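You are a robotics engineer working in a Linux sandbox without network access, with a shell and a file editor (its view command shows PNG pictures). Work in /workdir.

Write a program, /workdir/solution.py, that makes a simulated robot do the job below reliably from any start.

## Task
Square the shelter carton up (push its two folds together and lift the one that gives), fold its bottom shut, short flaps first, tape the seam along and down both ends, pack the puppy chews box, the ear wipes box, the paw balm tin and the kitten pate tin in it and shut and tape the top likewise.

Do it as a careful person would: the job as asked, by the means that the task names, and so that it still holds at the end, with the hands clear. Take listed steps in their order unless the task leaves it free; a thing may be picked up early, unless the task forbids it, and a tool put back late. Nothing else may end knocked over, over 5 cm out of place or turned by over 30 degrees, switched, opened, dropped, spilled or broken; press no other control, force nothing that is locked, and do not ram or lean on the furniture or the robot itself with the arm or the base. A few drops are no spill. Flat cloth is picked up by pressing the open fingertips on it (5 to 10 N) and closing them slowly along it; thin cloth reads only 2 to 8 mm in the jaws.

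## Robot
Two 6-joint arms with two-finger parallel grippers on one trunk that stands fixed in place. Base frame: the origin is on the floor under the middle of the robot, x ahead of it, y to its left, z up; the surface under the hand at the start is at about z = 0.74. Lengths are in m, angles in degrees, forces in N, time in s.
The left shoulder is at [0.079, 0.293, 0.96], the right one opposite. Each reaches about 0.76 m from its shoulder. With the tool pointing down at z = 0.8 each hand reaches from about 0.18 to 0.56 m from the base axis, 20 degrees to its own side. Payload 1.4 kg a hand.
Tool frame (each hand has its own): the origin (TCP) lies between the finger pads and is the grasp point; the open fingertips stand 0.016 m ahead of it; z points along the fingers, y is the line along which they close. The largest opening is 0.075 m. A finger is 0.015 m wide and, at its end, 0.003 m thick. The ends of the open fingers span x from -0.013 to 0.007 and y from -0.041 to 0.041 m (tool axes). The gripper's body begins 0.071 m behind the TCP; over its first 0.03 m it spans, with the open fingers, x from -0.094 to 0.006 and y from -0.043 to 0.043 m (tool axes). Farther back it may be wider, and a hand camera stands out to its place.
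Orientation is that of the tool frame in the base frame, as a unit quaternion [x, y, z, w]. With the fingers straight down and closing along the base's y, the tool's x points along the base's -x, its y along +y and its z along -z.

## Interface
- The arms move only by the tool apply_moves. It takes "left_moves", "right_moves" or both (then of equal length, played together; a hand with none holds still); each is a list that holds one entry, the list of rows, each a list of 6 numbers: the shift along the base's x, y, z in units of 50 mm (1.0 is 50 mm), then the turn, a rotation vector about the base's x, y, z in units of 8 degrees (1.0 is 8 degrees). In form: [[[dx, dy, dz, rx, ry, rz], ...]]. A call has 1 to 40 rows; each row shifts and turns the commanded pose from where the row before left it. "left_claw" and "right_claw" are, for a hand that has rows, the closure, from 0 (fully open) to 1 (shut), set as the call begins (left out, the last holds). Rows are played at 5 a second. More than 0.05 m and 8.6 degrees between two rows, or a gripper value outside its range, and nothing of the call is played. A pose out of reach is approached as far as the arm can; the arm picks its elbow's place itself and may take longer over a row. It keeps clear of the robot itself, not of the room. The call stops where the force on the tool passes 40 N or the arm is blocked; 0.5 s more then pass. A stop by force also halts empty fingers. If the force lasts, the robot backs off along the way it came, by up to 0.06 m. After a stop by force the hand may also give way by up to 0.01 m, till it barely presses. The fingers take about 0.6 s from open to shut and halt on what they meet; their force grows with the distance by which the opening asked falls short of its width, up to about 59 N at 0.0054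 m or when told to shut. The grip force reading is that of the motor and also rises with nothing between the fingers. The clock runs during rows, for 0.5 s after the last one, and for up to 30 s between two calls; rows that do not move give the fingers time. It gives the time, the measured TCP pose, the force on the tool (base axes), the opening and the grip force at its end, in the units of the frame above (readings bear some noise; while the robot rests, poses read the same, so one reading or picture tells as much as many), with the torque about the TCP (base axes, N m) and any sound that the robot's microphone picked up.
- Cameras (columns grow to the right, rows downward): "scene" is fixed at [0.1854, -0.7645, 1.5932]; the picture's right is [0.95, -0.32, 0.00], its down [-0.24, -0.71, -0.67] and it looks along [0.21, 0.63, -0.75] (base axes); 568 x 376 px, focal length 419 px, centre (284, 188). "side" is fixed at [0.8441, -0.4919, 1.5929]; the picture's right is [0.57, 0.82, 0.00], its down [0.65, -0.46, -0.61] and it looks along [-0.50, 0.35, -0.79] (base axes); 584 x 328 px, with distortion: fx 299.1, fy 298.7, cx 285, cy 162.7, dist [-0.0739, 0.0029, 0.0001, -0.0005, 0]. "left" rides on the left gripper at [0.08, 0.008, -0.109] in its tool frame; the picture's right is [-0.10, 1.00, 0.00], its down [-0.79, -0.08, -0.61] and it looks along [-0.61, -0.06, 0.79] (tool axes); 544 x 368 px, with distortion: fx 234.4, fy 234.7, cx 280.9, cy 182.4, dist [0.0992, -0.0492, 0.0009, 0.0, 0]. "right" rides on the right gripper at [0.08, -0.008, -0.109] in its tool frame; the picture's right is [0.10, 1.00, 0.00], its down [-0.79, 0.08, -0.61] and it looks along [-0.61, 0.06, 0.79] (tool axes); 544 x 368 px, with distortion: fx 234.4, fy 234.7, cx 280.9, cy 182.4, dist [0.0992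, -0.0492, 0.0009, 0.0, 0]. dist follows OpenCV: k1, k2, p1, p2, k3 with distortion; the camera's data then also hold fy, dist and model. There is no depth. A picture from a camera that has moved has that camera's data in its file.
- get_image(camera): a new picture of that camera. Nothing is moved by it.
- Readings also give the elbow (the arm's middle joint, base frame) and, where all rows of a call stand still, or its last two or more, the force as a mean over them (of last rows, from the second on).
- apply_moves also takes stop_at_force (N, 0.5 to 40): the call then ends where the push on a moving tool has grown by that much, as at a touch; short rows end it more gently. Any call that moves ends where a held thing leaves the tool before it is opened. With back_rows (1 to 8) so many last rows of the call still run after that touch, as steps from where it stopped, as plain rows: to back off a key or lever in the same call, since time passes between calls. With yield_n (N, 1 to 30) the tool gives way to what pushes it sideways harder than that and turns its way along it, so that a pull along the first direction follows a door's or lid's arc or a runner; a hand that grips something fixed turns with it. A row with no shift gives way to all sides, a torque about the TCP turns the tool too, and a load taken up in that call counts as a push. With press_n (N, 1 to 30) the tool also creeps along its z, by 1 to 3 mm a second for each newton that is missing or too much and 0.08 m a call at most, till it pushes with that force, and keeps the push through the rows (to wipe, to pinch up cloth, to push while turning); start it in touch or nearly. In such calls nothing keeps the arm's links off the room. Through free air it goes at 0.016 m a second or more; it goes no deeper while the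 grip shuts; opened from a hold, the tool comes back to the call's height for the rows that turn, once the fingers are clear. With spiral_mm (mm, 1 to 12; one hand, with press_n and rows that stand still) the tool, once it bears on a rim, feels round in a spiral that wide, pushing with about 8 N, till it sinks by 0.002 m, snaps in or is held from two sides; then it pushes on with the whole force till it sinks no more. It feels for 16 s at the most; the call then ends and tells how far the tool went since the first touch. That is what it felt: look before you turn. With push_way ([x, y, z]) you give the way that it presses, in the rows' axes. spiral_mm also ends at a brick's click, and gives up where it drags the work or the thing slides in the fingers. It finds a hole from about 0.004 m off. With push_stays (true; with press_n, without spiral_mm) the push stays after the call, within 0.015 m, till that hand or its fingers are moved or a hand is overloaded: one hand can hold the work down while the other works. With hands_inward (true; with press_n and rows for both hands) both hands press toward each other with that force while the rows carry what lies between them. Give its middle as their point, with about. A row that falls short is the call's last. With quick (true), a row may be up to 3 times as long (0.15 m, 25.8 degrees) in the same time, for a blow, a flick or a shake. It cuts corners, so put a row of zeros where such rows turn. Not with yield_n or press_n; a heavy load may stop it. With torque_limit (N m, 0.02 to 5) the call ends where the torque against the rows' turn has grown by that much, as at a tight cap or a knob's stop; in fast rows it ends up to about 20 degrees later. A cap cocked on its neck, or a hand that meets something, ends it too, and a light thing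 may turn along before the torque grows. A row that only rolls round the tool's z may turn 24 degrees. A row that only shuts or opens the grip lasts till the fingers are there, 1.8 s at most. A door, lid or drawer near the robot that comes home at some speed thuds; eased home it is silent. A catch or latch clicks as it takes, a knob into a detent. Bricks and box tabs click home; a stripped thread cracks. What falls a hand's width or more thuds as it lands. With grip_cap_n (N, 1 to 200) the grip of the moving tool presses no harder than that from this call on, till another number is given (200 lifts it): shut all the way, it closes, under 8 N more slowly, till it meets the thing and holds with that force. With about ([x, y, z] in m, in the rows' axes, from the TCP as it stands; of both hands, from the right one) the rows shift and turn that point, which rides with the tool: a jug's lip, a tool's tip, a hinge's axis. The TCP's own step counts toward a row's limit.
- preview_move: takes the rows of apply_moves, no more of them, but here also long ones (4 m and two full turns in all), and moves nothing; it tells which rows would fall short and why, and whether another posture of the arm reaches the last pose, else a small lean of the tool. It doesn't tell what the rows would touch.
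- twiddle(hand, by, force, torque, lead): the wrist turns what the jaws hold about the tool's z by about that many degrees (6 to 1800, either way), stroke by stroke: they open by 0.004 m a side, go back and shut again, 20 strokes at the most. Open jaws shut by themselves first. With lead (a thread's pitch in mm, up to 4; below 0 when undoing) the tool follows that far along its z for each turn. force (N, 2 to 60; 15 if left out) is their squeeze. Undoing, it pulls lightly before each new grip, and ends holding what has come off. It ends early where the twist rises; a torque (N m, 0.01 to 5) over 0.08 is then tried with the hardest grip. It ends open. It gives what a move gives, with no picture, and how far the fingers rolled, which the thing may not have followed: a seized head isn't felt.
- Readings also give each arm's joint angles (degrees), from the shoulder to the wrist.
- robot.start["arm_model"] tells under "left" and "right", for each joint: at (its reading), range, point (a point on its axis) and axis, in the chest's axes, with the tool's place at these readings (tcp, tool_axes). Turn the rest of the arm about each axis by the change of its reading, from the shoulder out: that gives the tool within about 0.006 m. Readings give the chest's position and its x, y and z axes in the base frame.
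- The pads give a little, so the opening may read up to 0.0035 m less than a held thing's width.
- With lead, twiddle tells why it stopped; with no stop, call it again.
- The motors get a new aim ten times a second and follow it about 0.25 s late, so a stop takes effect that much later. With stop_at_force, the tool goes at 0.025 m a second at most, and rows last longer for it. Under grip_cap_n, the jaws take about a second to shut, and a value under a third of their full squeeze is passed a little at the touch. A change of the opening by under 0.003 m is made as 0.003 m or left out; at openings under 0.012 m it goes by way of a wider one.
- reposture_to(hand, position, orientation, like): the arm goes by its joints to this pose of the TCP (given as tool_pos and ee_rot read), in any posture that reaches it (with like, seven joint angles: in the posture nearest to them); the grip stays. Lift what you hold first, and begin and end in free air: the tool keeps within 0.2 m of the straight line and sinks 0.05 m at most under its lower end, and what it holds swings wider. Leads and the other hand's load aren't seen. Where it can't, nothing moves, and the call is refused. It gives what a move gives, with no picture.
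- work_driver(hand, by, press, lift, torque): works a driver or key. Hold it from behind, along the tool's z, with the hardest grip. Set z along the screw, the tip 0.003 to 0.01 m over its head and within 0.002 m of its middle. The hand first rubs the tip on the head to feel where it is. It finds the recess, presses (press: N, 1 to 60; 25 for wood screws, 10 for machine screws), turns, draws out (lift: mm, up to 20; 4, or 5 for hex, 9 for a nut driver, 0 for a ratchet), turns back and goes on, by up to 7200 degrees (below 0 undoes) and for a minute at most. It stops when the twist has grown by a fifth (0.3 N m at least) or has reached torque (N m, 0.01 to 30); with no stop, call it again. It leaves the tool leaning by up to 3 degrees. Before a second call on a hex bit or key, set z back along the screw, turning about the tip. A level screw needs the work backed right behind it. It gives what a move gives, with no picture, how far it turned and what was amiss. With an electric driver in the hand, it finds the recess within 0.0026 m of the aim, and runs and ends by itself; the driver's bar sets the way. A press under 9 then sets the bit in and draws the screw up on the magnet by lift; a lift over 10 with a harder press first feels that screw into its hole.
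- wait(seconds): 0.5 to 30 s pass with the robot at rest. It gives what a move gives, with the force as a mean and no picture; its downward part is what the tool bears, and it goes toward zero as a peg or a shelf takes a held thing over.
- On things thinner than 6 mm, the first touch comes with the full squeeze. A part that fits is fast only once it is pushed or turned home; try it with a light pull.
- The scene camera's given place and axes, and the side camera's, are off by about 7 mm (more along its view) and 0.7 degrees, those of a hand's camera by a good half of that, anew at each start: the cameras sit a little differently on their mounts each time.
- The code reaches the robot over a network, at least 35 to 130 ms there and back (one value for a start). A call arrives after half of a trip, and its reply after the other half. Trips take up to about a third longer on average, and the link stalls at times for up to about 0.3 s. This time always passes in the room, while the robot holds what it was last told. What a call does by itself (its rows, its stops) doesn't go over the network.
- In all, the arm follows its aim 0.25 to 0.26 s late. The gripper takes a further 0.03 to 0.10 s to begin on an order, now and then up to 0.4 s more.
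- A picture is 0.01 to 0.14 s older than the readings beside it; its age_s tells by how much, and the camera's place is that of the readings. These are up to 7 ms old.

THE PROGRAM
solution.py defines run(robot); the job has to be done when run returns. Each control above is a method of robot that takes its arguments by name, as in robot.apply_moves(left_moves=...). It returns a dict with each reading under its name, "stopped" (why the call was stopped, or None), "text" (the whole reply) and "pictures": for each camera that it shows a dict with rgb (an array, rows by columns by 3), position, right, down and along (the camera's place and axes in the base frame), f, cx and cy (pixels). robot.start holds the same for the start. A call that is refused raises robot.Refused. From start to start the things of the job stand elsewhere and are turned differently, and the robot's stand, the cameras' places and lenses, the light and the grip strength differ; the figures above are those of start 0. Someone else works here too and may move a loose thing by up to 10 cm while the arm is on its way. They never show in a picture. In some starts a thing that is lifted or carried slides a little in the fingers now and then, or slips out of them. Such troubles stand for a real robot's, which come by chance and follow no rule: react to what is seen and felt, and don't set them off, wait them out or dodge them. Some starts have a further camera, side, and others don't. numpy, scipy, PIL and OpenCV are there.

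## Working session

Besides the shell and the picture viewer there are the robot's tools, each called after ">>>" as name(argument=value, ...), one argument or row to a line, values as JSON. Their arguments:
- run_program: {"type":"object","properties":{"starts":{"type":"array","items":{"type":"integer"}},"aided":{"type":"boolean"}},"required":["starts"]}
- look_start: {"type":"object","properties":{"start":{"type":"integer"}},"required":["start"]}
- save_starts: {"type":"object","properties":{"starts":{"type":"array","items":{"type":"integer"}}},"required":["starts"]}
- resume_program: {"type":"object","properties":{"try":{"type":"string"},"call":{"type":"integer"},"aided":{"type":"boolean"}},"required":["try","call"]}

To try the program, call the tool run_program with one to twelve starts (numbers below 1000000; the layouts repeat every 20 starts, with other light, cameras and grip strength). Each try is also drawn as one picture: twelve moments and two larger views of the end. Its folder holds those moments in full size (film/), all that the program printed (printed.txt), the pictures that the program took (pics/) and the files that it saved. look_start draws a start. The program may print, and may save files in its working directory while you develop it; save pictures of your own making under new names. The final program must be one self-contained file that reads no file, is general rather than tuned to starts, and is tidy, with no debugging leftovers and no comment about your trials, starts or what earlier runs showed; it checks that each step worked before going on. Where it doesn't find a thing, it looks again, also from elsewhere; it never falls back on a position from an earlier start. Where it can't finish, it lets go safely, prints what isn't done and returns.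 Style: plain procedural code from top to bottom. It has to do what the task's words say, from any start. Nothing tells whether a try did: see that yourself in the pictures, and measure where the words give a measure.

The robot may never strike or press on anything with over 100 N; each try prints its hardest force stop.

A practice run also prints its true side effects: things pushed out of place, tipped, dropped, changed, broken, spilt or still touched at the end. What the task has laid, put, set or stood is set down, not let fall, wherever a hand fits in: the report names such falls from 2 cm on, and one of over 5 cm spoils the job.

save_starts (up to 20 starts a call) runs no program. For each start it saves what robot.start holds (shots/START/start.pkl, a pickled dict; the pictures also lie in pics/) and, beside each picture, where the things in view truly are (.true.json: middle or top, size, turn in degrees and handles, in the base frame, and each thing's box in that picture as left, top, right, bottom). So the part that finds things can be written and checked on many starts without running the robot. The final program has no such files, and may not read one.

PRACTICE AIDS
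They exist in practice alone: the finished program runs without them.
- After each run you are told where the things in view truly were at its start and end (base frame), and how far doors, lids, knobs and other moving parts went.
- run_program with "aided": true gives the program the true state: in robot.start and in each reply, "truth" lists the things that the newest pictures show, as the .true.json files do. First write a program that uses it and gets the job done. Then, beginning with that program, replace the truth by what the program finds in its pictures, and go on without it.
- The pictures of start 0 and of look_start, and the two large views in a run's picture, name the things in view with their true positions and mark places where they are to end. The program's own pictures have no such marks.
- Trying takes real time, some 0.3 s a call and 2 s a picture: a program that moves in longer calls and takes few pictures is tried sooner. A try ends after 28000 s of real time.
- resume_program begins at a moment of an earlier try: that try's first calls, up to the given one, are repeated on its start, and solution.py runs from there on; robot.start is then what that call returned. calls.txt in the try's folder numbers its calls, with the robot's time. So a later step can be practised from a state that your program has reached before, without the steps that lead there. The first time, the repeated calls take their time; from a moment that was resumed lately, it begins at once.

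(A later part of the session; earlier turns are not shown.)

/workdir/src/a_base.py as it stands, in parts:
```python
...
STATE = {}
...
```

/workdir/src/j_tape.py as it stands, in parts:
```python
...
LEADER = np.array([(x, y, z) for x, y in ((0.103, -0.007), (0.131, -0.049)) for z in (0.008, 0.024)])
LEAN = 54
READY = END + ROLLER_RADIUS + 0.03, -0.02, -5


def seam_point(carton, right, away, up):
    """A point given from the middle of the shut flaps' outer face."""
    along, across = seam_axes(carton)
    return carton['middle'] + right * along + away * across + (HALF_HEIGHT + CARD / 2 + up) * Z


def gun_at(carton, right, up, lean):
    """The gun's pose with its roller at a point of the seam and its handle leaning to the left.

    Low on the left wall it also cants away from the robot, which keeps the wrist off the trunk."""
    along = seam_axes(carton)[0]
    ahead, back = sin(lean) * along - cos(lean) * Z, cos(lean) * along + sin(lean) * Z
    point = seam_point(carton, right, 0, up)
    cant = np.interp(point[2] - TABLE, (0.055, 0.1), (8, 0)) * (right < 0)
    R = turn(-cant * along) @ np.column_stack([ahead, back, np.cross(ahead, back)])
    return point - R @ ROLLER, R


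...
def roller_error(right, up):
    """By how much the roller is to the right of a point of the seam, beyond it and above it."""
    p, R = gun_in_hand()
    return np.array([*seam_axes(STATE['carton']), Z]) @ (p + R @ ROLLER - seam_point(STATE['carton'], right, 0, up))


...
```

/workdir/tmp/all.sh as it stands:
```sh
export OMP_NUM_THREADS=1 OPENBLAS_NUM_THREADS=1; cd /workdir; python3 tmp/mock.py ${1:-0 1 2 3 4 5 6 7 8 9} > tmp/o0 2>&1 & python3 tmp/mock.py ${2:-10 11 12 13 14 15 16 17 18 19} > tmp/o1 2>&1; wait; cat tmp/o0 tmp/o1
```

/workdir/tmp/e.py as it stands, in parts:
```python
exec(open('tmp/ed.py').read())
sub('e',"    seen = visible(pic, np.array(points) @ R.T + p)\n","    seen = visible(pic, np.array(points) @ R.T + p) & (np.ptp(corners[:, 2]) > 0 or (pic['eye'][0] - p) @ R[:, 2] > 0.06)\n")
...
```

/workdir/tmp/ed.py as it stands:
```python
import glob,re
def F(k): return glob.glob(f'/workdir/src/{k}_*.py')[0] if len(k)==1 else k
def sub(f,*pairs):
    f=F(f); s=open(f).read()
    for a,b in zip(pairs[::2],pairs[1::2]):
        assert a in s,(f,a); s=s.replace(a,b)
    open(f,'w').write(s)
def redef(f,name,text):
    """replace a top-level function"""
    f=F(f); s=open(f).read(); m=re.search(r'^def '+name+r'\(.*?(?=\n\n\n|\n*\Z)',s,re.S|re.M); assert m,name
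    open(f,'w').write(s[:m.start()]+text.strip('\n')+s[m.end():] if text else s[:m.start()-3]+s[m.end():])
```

```bash
cd /workdir && cat > tmp/e1.py <<'E'
exec(open('tmp/ed.py').read())
sub('j',"LEAN = 54\n","LEAN = 54\nBEYOND = 0.0045  # The roller runs this much nearer to the robot than the readings tell.\n",
"point = seam_point(carton, right, 0, up)\n","point = seam_point(carton, right, BEYOND, up)\n",
"seam_point(STATE['carton'], right, 0, up))","seam_point(STATE['carton'], right, BEYOND, up))")
E
python3 tmp/e1.py; sh tmp/all.sh "21 26 61" "28 41 81"; cat src/e_things.py src/g_goods.py src/h_gun.py
```

```text
21 x38 B-0.4 B-0.1 B0.8 [tape the carto 0.6] S-15,-15,35 w p [tip the carton 0.4] T-16:0.7 C35+-2 [tip the carton 0.3] T7+4:0.7 T0 c w C35+-2
26 x35 B0.8 B0.5 B-0.9 B0.1 B-1.1 B-0.3 B-0.6 B0.5 S15,-40,31 c p T-8 C31+2 C-3 T0+2 T0 c w b C31+2
61 x38 B0.9 B-0.5 B-0.3 B0.7 B0.7 B0.7 [tape the carto 0.4] S-15,-40,31 w b p T-16 C31+-2:0.5 [tip the carton 0.3] T7+2:0.7 T0 c w C31+-2:0.7 B0.7
28 x36 S0,-40,32 b p T0 C32+0 C-3 T0+2 T0 D c C32+0
41 x38 B0.3 B0.7 B-1.2 B-1.0 B-0.0 B0.7 S-15,-15,35 w b p T-16 C35+-2 [tip the carton 0.3] T7+4:0.7 T0 c w b C35+-2 B0.7
81 x38 B-0.6 B-0.3 B0.7 S-15,-15,35 w p T-16 C35+-2 [tip the carton 0.3] T7+2:0.7 T0 c w C35+-2


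# ---------------------------------------------------------------- the goods and the tape gun

GOODS = {'puppy chews box': ('purple', vec(0.0275, 0.0425, 0.017)), 'ear wipes box': ('green', vec(0.0225, 0.035, 0.013)),
         'paw balm tin': ('orange', vec(0.026, 0.026, 0.015)), 'kitten pate tin': ('blue', vec(0.028, 0.028, 0.017))}
# The far left of the table holds other people's things.
CLUTTER = ((0.5, 0.785, TABLE), np.eye(3), (0.5, 0.5, 0.085))
GUN = 'tape gun'
# The gun's x runs from its handle to its roller, y to the side of the roll and z along the roll's axle.
GUN_HEIGHT, HANDLE_WIDTH, ROLLER_RADIUS = 0.029, 0.022, 0.012
HANDLE, ROLL, ROLLER = vec(-0.052, -0.0173, 0.001), vec(0.033, 0.0085, 0), vec(0.1415, -0.044, 0)
GUN_BALLS = np.vstack([balls_along((-0.14, -0.0173, 0), (-0.02, -0.0173, 0), 0.017, 0.017, 6),
                       [(*(ROLL + [0.032 * cos(a), 0.032 * sin(a), z]), 0.023) for a in range(0, 360, 45) for z in (-0.007, 0.007)],
                       balls_along((0.09, -0.03, 0), (0.13, -0.035, 0), 0.022, 0.022, 2)])


def coloured_parts(name):
    """The convex parts by which a thing is recognised: their colours and corners."""
    if name == GUN:
        grip_middle = vec(-0.088, -0.0173, 0)
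        handle = np.vstack([block(vec(0.064, 0.011, 0.012), grip_middle), block(vec(0.064, 0.007, 0.016), grip_middle)])
        return [('red', drum(0.038, [0.025], ROLL)), ('red', handle)]
    colour, half = GOODS[name]
    return [(colour, drum(half[0], (-half[2], half[2])) if name.endswith('tin') else block(half))]


def match_part(pic, colour, corners, p, R, reach):
    """Points on a part's outline, the pixels near them where its colour ends, the outward normals, and how many were tried."""
    pixels = project(pic, corners @ R.T + p)
    ring = cv2.convexHull(pixels.astype(np.float32), returnPoints=False)[:, 0]
    points, normals = [], []
    for a, b in zip(ring, np.roll(ring, -1)):
        count = 1 + int(np.linalg.norm(corners[b] - corners[a]) / 0.004)
        points += [corners[a] + (corners[b] - corners[a]) * (k + 0.5) / count for k in range(count)]
        normals += [unit((pixels[b] - pixels[a])[::-1] * [1, -1] + 1e-9)] * count
    seen = visible(pic, np.array(points) @ R.T + p) & (np.ptp(corners[:, 2]) > 0 or (pic['eye'][0] - p) @ R[:, 2] > 0.06)
    points, normals = np.array(points)[seen], np.array(normals)[seen]
    if not seen.any():
        return points, normals, normals, 0
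    pixels, steps = project(pic, points @ R.T + p), np.arange(-reach, reach + 0.1, 0.5)
    coloured = sample(colour_mask(pic, colour, pale=True).astype(np.float32), pixels[:, None] + steps[:, None] * normals[:, None]) > 0.5
    ends = np.where(coloured, steps + 0.25, -np.inf).max(1)
    found = np.abs(ends) < reach
    return points[found], pixels[found] + ends[found, None] * normals[found], normals[found], len(points)


def fit_parts(pics, parts, p, R, spread):
    """Fits a thing's pose to its outline in the pictures; also tells how many of the outline's points agree, and what share."""
    def misfit(x):
        place, axes = nudged(p, R, x)
        return np.concatenate([((project(pic, points @ axes.T + place) - pixels) * normals).sum(1)
                               for pic, (points, pixels, normals, _) in matches]) * 4 / reach

    x = np.zeros(6)
    for reach in (16, 12, 8, 6, 4):
        matches = [(pic, match_part(pic, *part, *nudged(p, R, x), reach)) for pic in pics for part in parts]
        x = solve(misfit, x, spread, 3, trust=0.5)
    agree = np.sum(np.abs(misfit(x)) < 2)
    return nudged(p, R, x), agree, agree / (1 + sum(match[3] for _, match in matches))


def on_work_strip(points, border=0.0):
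    depth = (points[..., :2] - STATE['edge'][:2]) @ STATE['inward'][:2]
    return (depth > border) & (depth < 0.36 - border)


def spot(pics, name, near, within, least=0.3):
    """Looks for a thing that lies on the table near a point and notes its pose; tells what share of its outline was seen."""
    colours, parts = zip(*coloured_parts(name))
    height = GUN_HEIGHT if name == GUN else GOODS[name][1][2]
    evidence = top_view(pics, 1.6 * height, colours[0], ignored=carton_boxes() + STATE['room'][2:])[0]
    if name != GUN:
        evidence = cv2.morphologyEx(evidence, cv2.MORPH_CLOSE, disc(0.02))
    evidence *= on_work_strip(GRID, -0.06) & (np.linalg.norm(GRID - near[:2], axis=2) < within)
    spread = vec(0.02, 0.02, 1e-5, 1e-3, 1e-3, 0.01 if name.endswith('tin') else 20)
    guesses = [(vec(*near[:2], TABLE), STATE['things'][name][1])] if name in STATE['things'] else []
    for _ in range(3):
        if evidence.sum() > 20:
            place, axes = best_place(evidence, parts, range(0, 1 if name.endswith('tin') else 360, 6), 0.01)
            evidence *= np.linalg.norm(GRID - place[:2], axis=2) > 0.055
            guesses += [(place, turn(yaw * Z) @ axes) for yaw in range(0, 180 if name.endswith('box') else 1, 45)]
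    fits = [fit_parts(pics, coloured_parts(name), place + height * Z, axes, spread) for place, axes in guesses]
    fits = [(share, pose) for pose, agree, share in fits if agree > 20 and share > least]
    if not fits:
        return 0.0
    share, STATE['things'][name] = max(fits, key=lambda fit: fit[0] + 0.1 * (np.linalg.norm(fit[1][0] - near) < 0.02))
    return share


def find_bystanders(pics):
    """Notes boxes round the tall things that stand left of the carton and are not among the goods."""
    coloured = top_view(pics, 0.06, 'any')[0]
    tall = (cv2.morphologyEx(coloured, cv2.MORPH_CLOSE, disc(0.01)) > 0.9) & on_work_strip(GRID)
    tall &= GRID[..., 1] > STATE['carton']['middle'][1] + 0.3
    for place, _ in STATE['things'].values():
        tall &= np.linalg.norm(GRID - place[:2], axis=2) > 0.055
    count, labels = cv2.connectedComponents(cv2.morphologyEx(tall.astype(np.uint8), cv2.MORPH_OPEN, disc(0.01)))
    STATE['room'] += [(vec(*(blob.max(0) + blob.min(0)) / 2, TABLE + 0.043), np.eye(3), (*np.ptp(blob, axis=0) / 2 + 0.003, 0.043))
                      for blob in (GRID[labels == label] for label in range(1, count))]


def thing_boxes(name, p, R):
    if name == GUN:
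        return [(p + R @ [-0.085, -0.0173, 0], R.T, (0.07, 0.012, 0.017)), (p + R @ ROLL, R.T, (0.05, 0.05, GUN_HEIGHT)),
                (p + R @ [0.12, -0.03, 0], R.T, (0.035, 0.028, GUN_HEIGHT))]
    return [(p, R.T, GOODS[name][1])]


def things_about(*left_out):
    """Boxes round the things on the table."""
    return [box for name, pose in STATE['things'].items() if name not in left_out for box in thing_boxes(name, *pose)]


def carton_boxes(carton=None):
    return list(zip(*panels(carton or STATE['carton'])))


def obstacles():
    """What a travelling hand keeps clear of."""
    return [*TRUNK, *STATE['room'], CLUTTER, *things_about(), *carton_boxes()]


# ---------------------------------------------------------------- handling the goods

# Where each good goes: to the right of the carton's middle, and away from the robot.
SLOTS = {'puppy chews box': (-0.05, 0.037), 'ear wipes box': (0.039, 0.04),
         'paw balm tin': (-0.04, -0.025), 'kitten pate tin': (0.03, -0.02)}
TILTS, LEANS = (0, 10, -10, 20, -20, 30, -30, -42), (0, 8, -8, 15, -15)


def raised(pose, height):
    return pose[0] + height * Z, pose[1]


def drawn_back(pose, distance):
    """The pose moved up between the fingers."""
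    closing = pose[1][:, 1]
    return pose[0] + distance * unit(Z - closing[2] * closing), pose[1]


def withdrawn(hand, distance):
    """The hand's pose drawn back by this distance, or by as much of it as the arm can."""
    poses = [drawn_back(tool(hand), share * distance) for share in (1, 0.7, 0.4, 0.2, 0)]
    return next((pose for pose in poses if freedom(hand, pose) > 0), poses[-1])


def hand_on_good(name, place, yaw, tilt, lean=0):
    """The tool's pose on a good: the fingers close along yaw near its top, tilted about that line and leaning along it."""
    half = GOODS[name][1]
    R = turn(yaw * Z) @ turn(lean * Y) @ turn(tilt * X) @ frame(-Z, Y)
    return place + (half[2] - 0.011 - 0.4 * half[0] * abs(sin(lean))) * Z - FINGER * R[:, 2], R


def grasp_ease(hand, name, pose):
    """How well a hand can come down to this pose round a good, with room for its open fingers."""
    width, others = 2 * GOODS[name][1][0] + 0.018, things_about(name) + carton_boxes()
    score = ease(hand, [pose, drawn_back(pose, 0.05)], width, others)
    return score if score < 0 else min(score, box_gaps(arm_balls(hand, *pose, width), boxes(*others)).min() / 0.008 + 0.5)


def grasps(hand, name, place, R, tilts, leans=(0,)):
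    """The ways to take a good that lies at this pose, the best first: score, hand, yaw, tilt and lean of each."""
    yaws = atan(R[1, 0], R[0, 0]) + np.arange(0, 360, 20 if name.endswith('tin') else 180)
    return sorted(((min(grasp_ease(hand, name, hand_on_good(name, place, yaw, tilt, lean)), 2 - abs(tilt - tilts[0]) / 50 - abs(lean) / 25),
                    hand, yaw, tilt, lean) for yaw, tilt, lean in itertools.product(yaws, tilts, leans)), reverse=True)


def good_balls(name, place, yaw):
    half = GOODS[name][1]
    corners = np.column_stack([block(half - 0.013) * (0.7 if name.endswith('tin') else 1), np.full(8, 0.013)])
    return placed(np.vstack([corners, corners * [1, 0, 1, 1]]), place, turn(yaw * Z))


def pick(name, hand, *style):
    """Takes a good from the table, if a last look shows it still in its place; tells whether the hand has it."""
    place, width = STATE['things'][name][0], 2 * GOODS[name][1][0]
    rest(OTHER[hand])
    travel(hand, drawn_back(hand_on_good(name, place, *style), 0.055), claw=claw_for(width + 0.018))
    if not spot(photograph(hand), name, place, 0.15) or np.linalg.norm(STATE['things'][name][0] - place) > 0.016:
        return False
    place = (place + STATE['things'][name][0]) / 2
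    pose = hand_on_good(name, place, *style)
    if move({hand: [drawn_back(pose, 0.03), pose]}, step=0.016) and np.linalg.norm(tool(hand)[0] - pose[0]) < 0.008:
        grip(hand, 1, pause=6, grip_cap_n=12)
        if holds(hand, width) and opening(hand) < width + 0.005 + 0.02 * abs(sin(style[2])):
            take_up(hand, name, width, good_balls(name, place, style[0]))
            move({hand: [drawn_back(pose, 0.045)]}, step=0.016)
            return True
    grip(hand, claw_for(width + 0.018))
    move({hand: [drawn_back(pose, 0.055)]})
    return False


def free_places(name, near, yaws, zones, within=0.35):
    """Places on the table, the nearest first, each with a yaw at which a good is clear of the other things and of the zones."""
    cells = GRID[::4, ::4][on_work_strip(GRID[::4, ::4], 0.035)]
    shape = boxes(*things_about(name), *carton_boxes(), *STATE['room'][1:], CLUTTER, *zones)
    for cell in sorted(cells[np.linalg.norm(cells - near[:2], axis=1) < within], key=lambda cell: np.linalg.norm(cell - near[:2])):
        place = vec(*cell, TABLE + GOODS[name][1][2])
        yield from ((place, yaw) for yaw in yaws if box_gaps(good_balls(name, place, yaw), shape).min() > 0.015)


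def drag_good(name):
    """Drags a good under the shut fingertips to where a hand can take it well; tells whether there was a way to try."""
    (start, R), others = STATE['things'][name], things_about(name) + carton_boxes()
    yaw, shape = atan(R[1, 0], R[0, 0]), boxes(*others, *STATE['room'][1:])

    def way(place, hand, *style):
        axes, pull = hand_on_good(name, place, *style)[1], 2 * unit(place - start) - 5 * Z
        return [touch(hand, point + (GOODS[name][1][2] + up) * Z, axes, force) for point, up, force in
                ((start, 0.04, 0 * Z), (start, 0.002, 0 * Z), (start, 0, -5 * Z), (place, 0, pull), (place, 0.002, 0 * Z), (place, 0.04, 0 * Z))]

    for place, _ in free_places(name, start, [yaw], (), 0.12):
        passed = np.vstack([good_balls(name, point, yaw) for point in np.linspace(start, place, 5)[1:]])
        if (np.linalg.norm(place - start) > 0.025 and box_gaps(passed, shape).min() > 0.003
                and any(grasps(hand, name, place, R, TILTS)[0][0] > 1 for hand in SIDE)):
            score, hand, *style = max((min(ease(style[0], way(place, *style), things=others), 2 - abs(style[2]) / 40), *style)
                                      for style in itertools.product(SIDE, range(0, 360, 30), TILTS))
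            if score > 0.3:
                rest(OTHER[hand])
                travel(hand, way(place, hand, *style)[0], claw=1)
                move({hand: way(place, hand, *style)[1:]}, step=0.01)
                STATE['things'][name] = place, R
                look_at(name)
                return True
    return False


def shift_good(name, near, zones=(), suits=lambda place, R: True):
    """Tries once to put a good at a free place near a point, one that suits; tells whether there was a way to try."""
    options = sorted(grasp for hand in SIDE for grasp in grasps(hand, name, *STATE['things'][name], TILTS, LEANS))
    options = {(hand, tilt): (score, hand, yaw, tilt, lean) for score, hand, yaw, tilt, lean in options if score > 0.2}
    if not options:
        return drag_good(name)
    plans = ((grasp, place, yaw) for grasp in sorted(options.values(), reverse=True)
             for place, yaw in free_places(name, near, grasp[2] + vec(*sorted(range(-150, 181, 30), key=abs)), zones)
             if grasp_ease(grasp[1], name, hand_on_good(name, place, yaw, *grasp[3:])) >= 0.9 and suits(place, turn(yaw * Z)))
    plan = next(plans, None)
    if plan is None:
        return False
    (_, hand, *style), place, yaw = plan
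    if not pick(name, hand, *style):
        look_at(name)
        return True
    pose = hand_on_good(name, place, yaw, *style[1:])
    travel(hand, raised(pose, 0.045))
    move({hand: [raised(pose, 0.002)]}, step=0.015)
    release(0.01)
    STATE['things'][name] = place, turn(yaw * Z)
    move({hand: [drawn_back(pose, 0.06)]})
    return True


def way_in(name):
    """The score, tilt and poses with which the right hand can best lower a good to its slot between the upright flaps.

    It comes in upright over the seam and leans out to the slot on the way down."""
    carton, half, (right, away) = STATE['carton'], GOODS[name][1], SLOTS[name]
    along, across = seam_axes(carton)
    place = carton['middle'] + right * along + (CARD + half[2] + 0.009 - HALF_HEIGHT) * Z
    walls, ways = boxes(*carton_boxes()), []
    skews = (0, -8, 8, -16, 16) if name.endswith('tin') else (0, -6, 6)
    for side, skew, tilt, lean in itertools.product((0, 180), skews, range(-18, 25, 6), range(-20, 21, 5)):
        way = [hand_on_good(name, place + share * away * across + height * Z, heading(carton) + side + skew, tilt, share * lean - (1 - share) * 8 * cos(side))
               for height, share in ((0.18, 0), (0.1, 0.5), (0.04, 1), (0, 1))]
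        score = ease('right', way[::3], 0.06)
        if score > 0:
            balls = np.vstack([arm_balls('right', *pose, 2 * half[0] + 0.004) for pose in way[1:]])
            score = min(score, 0.5 + box_gaps(balls, walls).min() / 0.02)
        ways.append((score, tilt, way))
    return max(ways, key=lambda way: way[0])


def in_carton(name):
    """Whether a good shows on the carton's floor, from where the right hand is or from two other places."""
    carton, (colour, half) = STATE['carton'], GOODS[name]
    inside = (np.abs((GRID - carton['middle'][:2]) @ np.array(seam_axes(carton))[:, :2].T) < (HALF_LENGTH, HALF_WIDTH)).all(2)
    others = (look_from('right', carton['middle'], around(carton['middle'], bearing, 75, 0.36)) for bearing in (-90, 180))
    return any(top_view(pics, 2 * (CARD + half[2]), colour)[0][inside].sum() * CELL ** 2 > 0.0005
               for pics in itertools.chain([photograph('right')], others))


def bring_within_reach(name, tilts, need):
    """Moves a good to where the right hand can take it, or else moves another good out of the way of that."""
    handy = STATE['bench'] + [-0.065, 0.21, 0]
    if not shift_good(name, handy, suits=lambda p, R: grasps('right', name, p, R, tilts)[0][0] > need + 0.5):
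        zones = [(handy, np.eye(3), (0.07, 0.11, 0.1)), (STATE['things'][name][0], np.eye(3), (0.09, 0.09, 0.1))]
        gaps = {other: box_gaps(np.r_[p, 0.04][None], boxes(*zones)).min() for other, (p, _) in STATE['things'].items() if other not in (name, GUN)}
        any(shift_good(other, STATE['things'][other][0], zones) for other in sorted(gaps, key=gaps.get) if gaps[other] < 0)


def pack(name):
    """Puts a good into the carton with the right hand; if need be it is first brought within that hand's reach.

    The longer that takes, the more awkward a hold will do."""
    if name not in STATE['things']:
        return
    look_at(name)
    for tries in range(14):
        score, tilt, way = way_in(name)
        if score < 0.1:
            raise NoPosture('the hand does not fit into the carton')
        tilts = tilt - math.copysign(6, tilt) * vec(0, 1, -1, 2, -2, 3, -3, 4)[:4 + max(0, tries - 2)]
        need = np.interp(tries, (2, 8), (0.7, 0.1))
        score, *grasp = grasps('right', name, *STATE['things'][name], tilts, LEANS[:1 + tries // 3 * 2])[0]
        if score < need:
            bring_within_reach(name, tilts, need)
            continue
        check_carton(0.007)
        if pick(name, *grasp):
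            travel('right', way[0])
            move({'right': way[1:-1]}, step=0.02)
            move({'right': way[-1:]}, step=0.01)
            release(0.008)
            move({'right': way[-2::-1]})
            return
        look_at(name)
    raise Failed(f'the {name} could not be packed')


# ---------------------------------------------------------------- handling the tape gun

def hand_on_gun(p, R, facing):
    """The tool's pose on the gun's handle; facing 1 puts the camera toward the roller, as taping needs it."""
    return p + R @ HANDLE, R @ frame(vec(tan(25), 0, -1), facing * X)


def carrying_gun(p, R, force=0 * Z):
    """The pose to aim at so that the held gun has this pose and its roller presses with this force."""
    place, axes = STATE['gun grasp']
    return loaded('right', p + R @ place, R @ axes, [(force, p + R @ ROLLER), (3.6 * Z, p + R @ [0.016, -0.004, 0])])


def gun_in_hand():
    (p, R), (place, axes) = tool('right'), STATE['gun grasp']
    return p - R @ axes.T @ place, R @ axes.T


def take_gun(facing):
    for _ in range(4):
        look_at(GUN)
        p, R = STATE['things'][GUN]
        STATE.setdefault('gun home', (p, R))
        pose = hand_on_gun(p, R, facing)
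        travel('right', raised(pose, 0.08), claw=0.15)
        if move({'right': [pose]}) and np.linalg.norm(tool('right')[0] - pose[0]) < 0.01:
            grip('right', 1, pause=4, grip_cap_n=200)
        if holds('right', HANDLE_WIDTH) and opening('right') < HANDLE_WIDTH + 0.005:
            STATE['gun grasp'] = hand_on_gun(0 * Z, np.eye(3), facing)
            take_up('right', GUN, HANDLE_WIDTH, placed(GUN_BALLS, p, R))
            move({'right': [carrying_gun(p + 0.014 * Z, R)]}, step=0.015)
            return p, R
        grip('right', 0)
        move({'right': [raised(pose, 0.08)]})
    raise Failed('the tape gun could not be taken')


def lay_gun(p, R):
    """Carries the gun, low over the table, to this pose and lets go of it there."""
    place, axes = STATE['gun grasp']
    pose = p + R @ place, R @ axes
    move({'right': [carrying_gun(p + 0.014 * Z, R)]}, step=0.02)
    move({'right': [pose]}, step=0.01)
    release(0.04)
    STATE['things'][GUN] = p, R
    move({'right': [raised(pose, 0.08)]})


def table_beside(point):
    """How far to the right of a point the table is seen to go on."""
    table = top_view(STATE['last look'], 0.0, 'table')[0]
    offsets = GRID[cv2.erode(table, disc(0.005)) > 0.5] - point[:2]
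    beside = offsets[np.abs(offsets @ STATE['inward'][:2] + 0.05) < 0.1] @ np.cross(STATE['inward'], Z)[:2]
    return np.percentile(np.r_[beside[beside > 0], 0], 98)


def park_gun():
    """Lays the gun a little aside, and turned so that the hand can take it the way round that taping needs."""
    take_gun(-1)
    p, R = STATE['gun home']
    hub = p + R @ ROLL
    hub = hub - np.clip(min(hub[1] + 0.6, table_beside(hub) - 0.06), 0, 0.12) * np.cross(Z, STATE['inward'])
    poses = [(hub - nearer * STATE['inward'] - turn(yaw * Z) @ R @ ROLL, turn(yaw * Z) @ R)
             for nearer in (0, 0.03, -0.03, 0.06) for yaw in range(0, 100, 5)]

    def score(pose):
        grasps = [raised(hand_on_gun(*pose, facing), height) for facing in (1, -1) for height in (0, 0.08)]
        clear = box_gaps(placed(GUN_BALLS, *pose), boxes(STATE['room'][1], *things_about(), *carton_boxes())).min()
        return min(ease('right', grasps, 0.06) / 1.5, clear / 0.005)

    STATE['gun park'] = choose(poses, score, 'take the gun')
    lay_gun(*STATE['gun park'])


def put_gun_back():
    take_gun(-1)
    lay_gun(*STATE['gun home'])
```

```bash
cd /workdir && cp -r src bak/src_10
python3 build.py 20
```

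```text
(no output)
```

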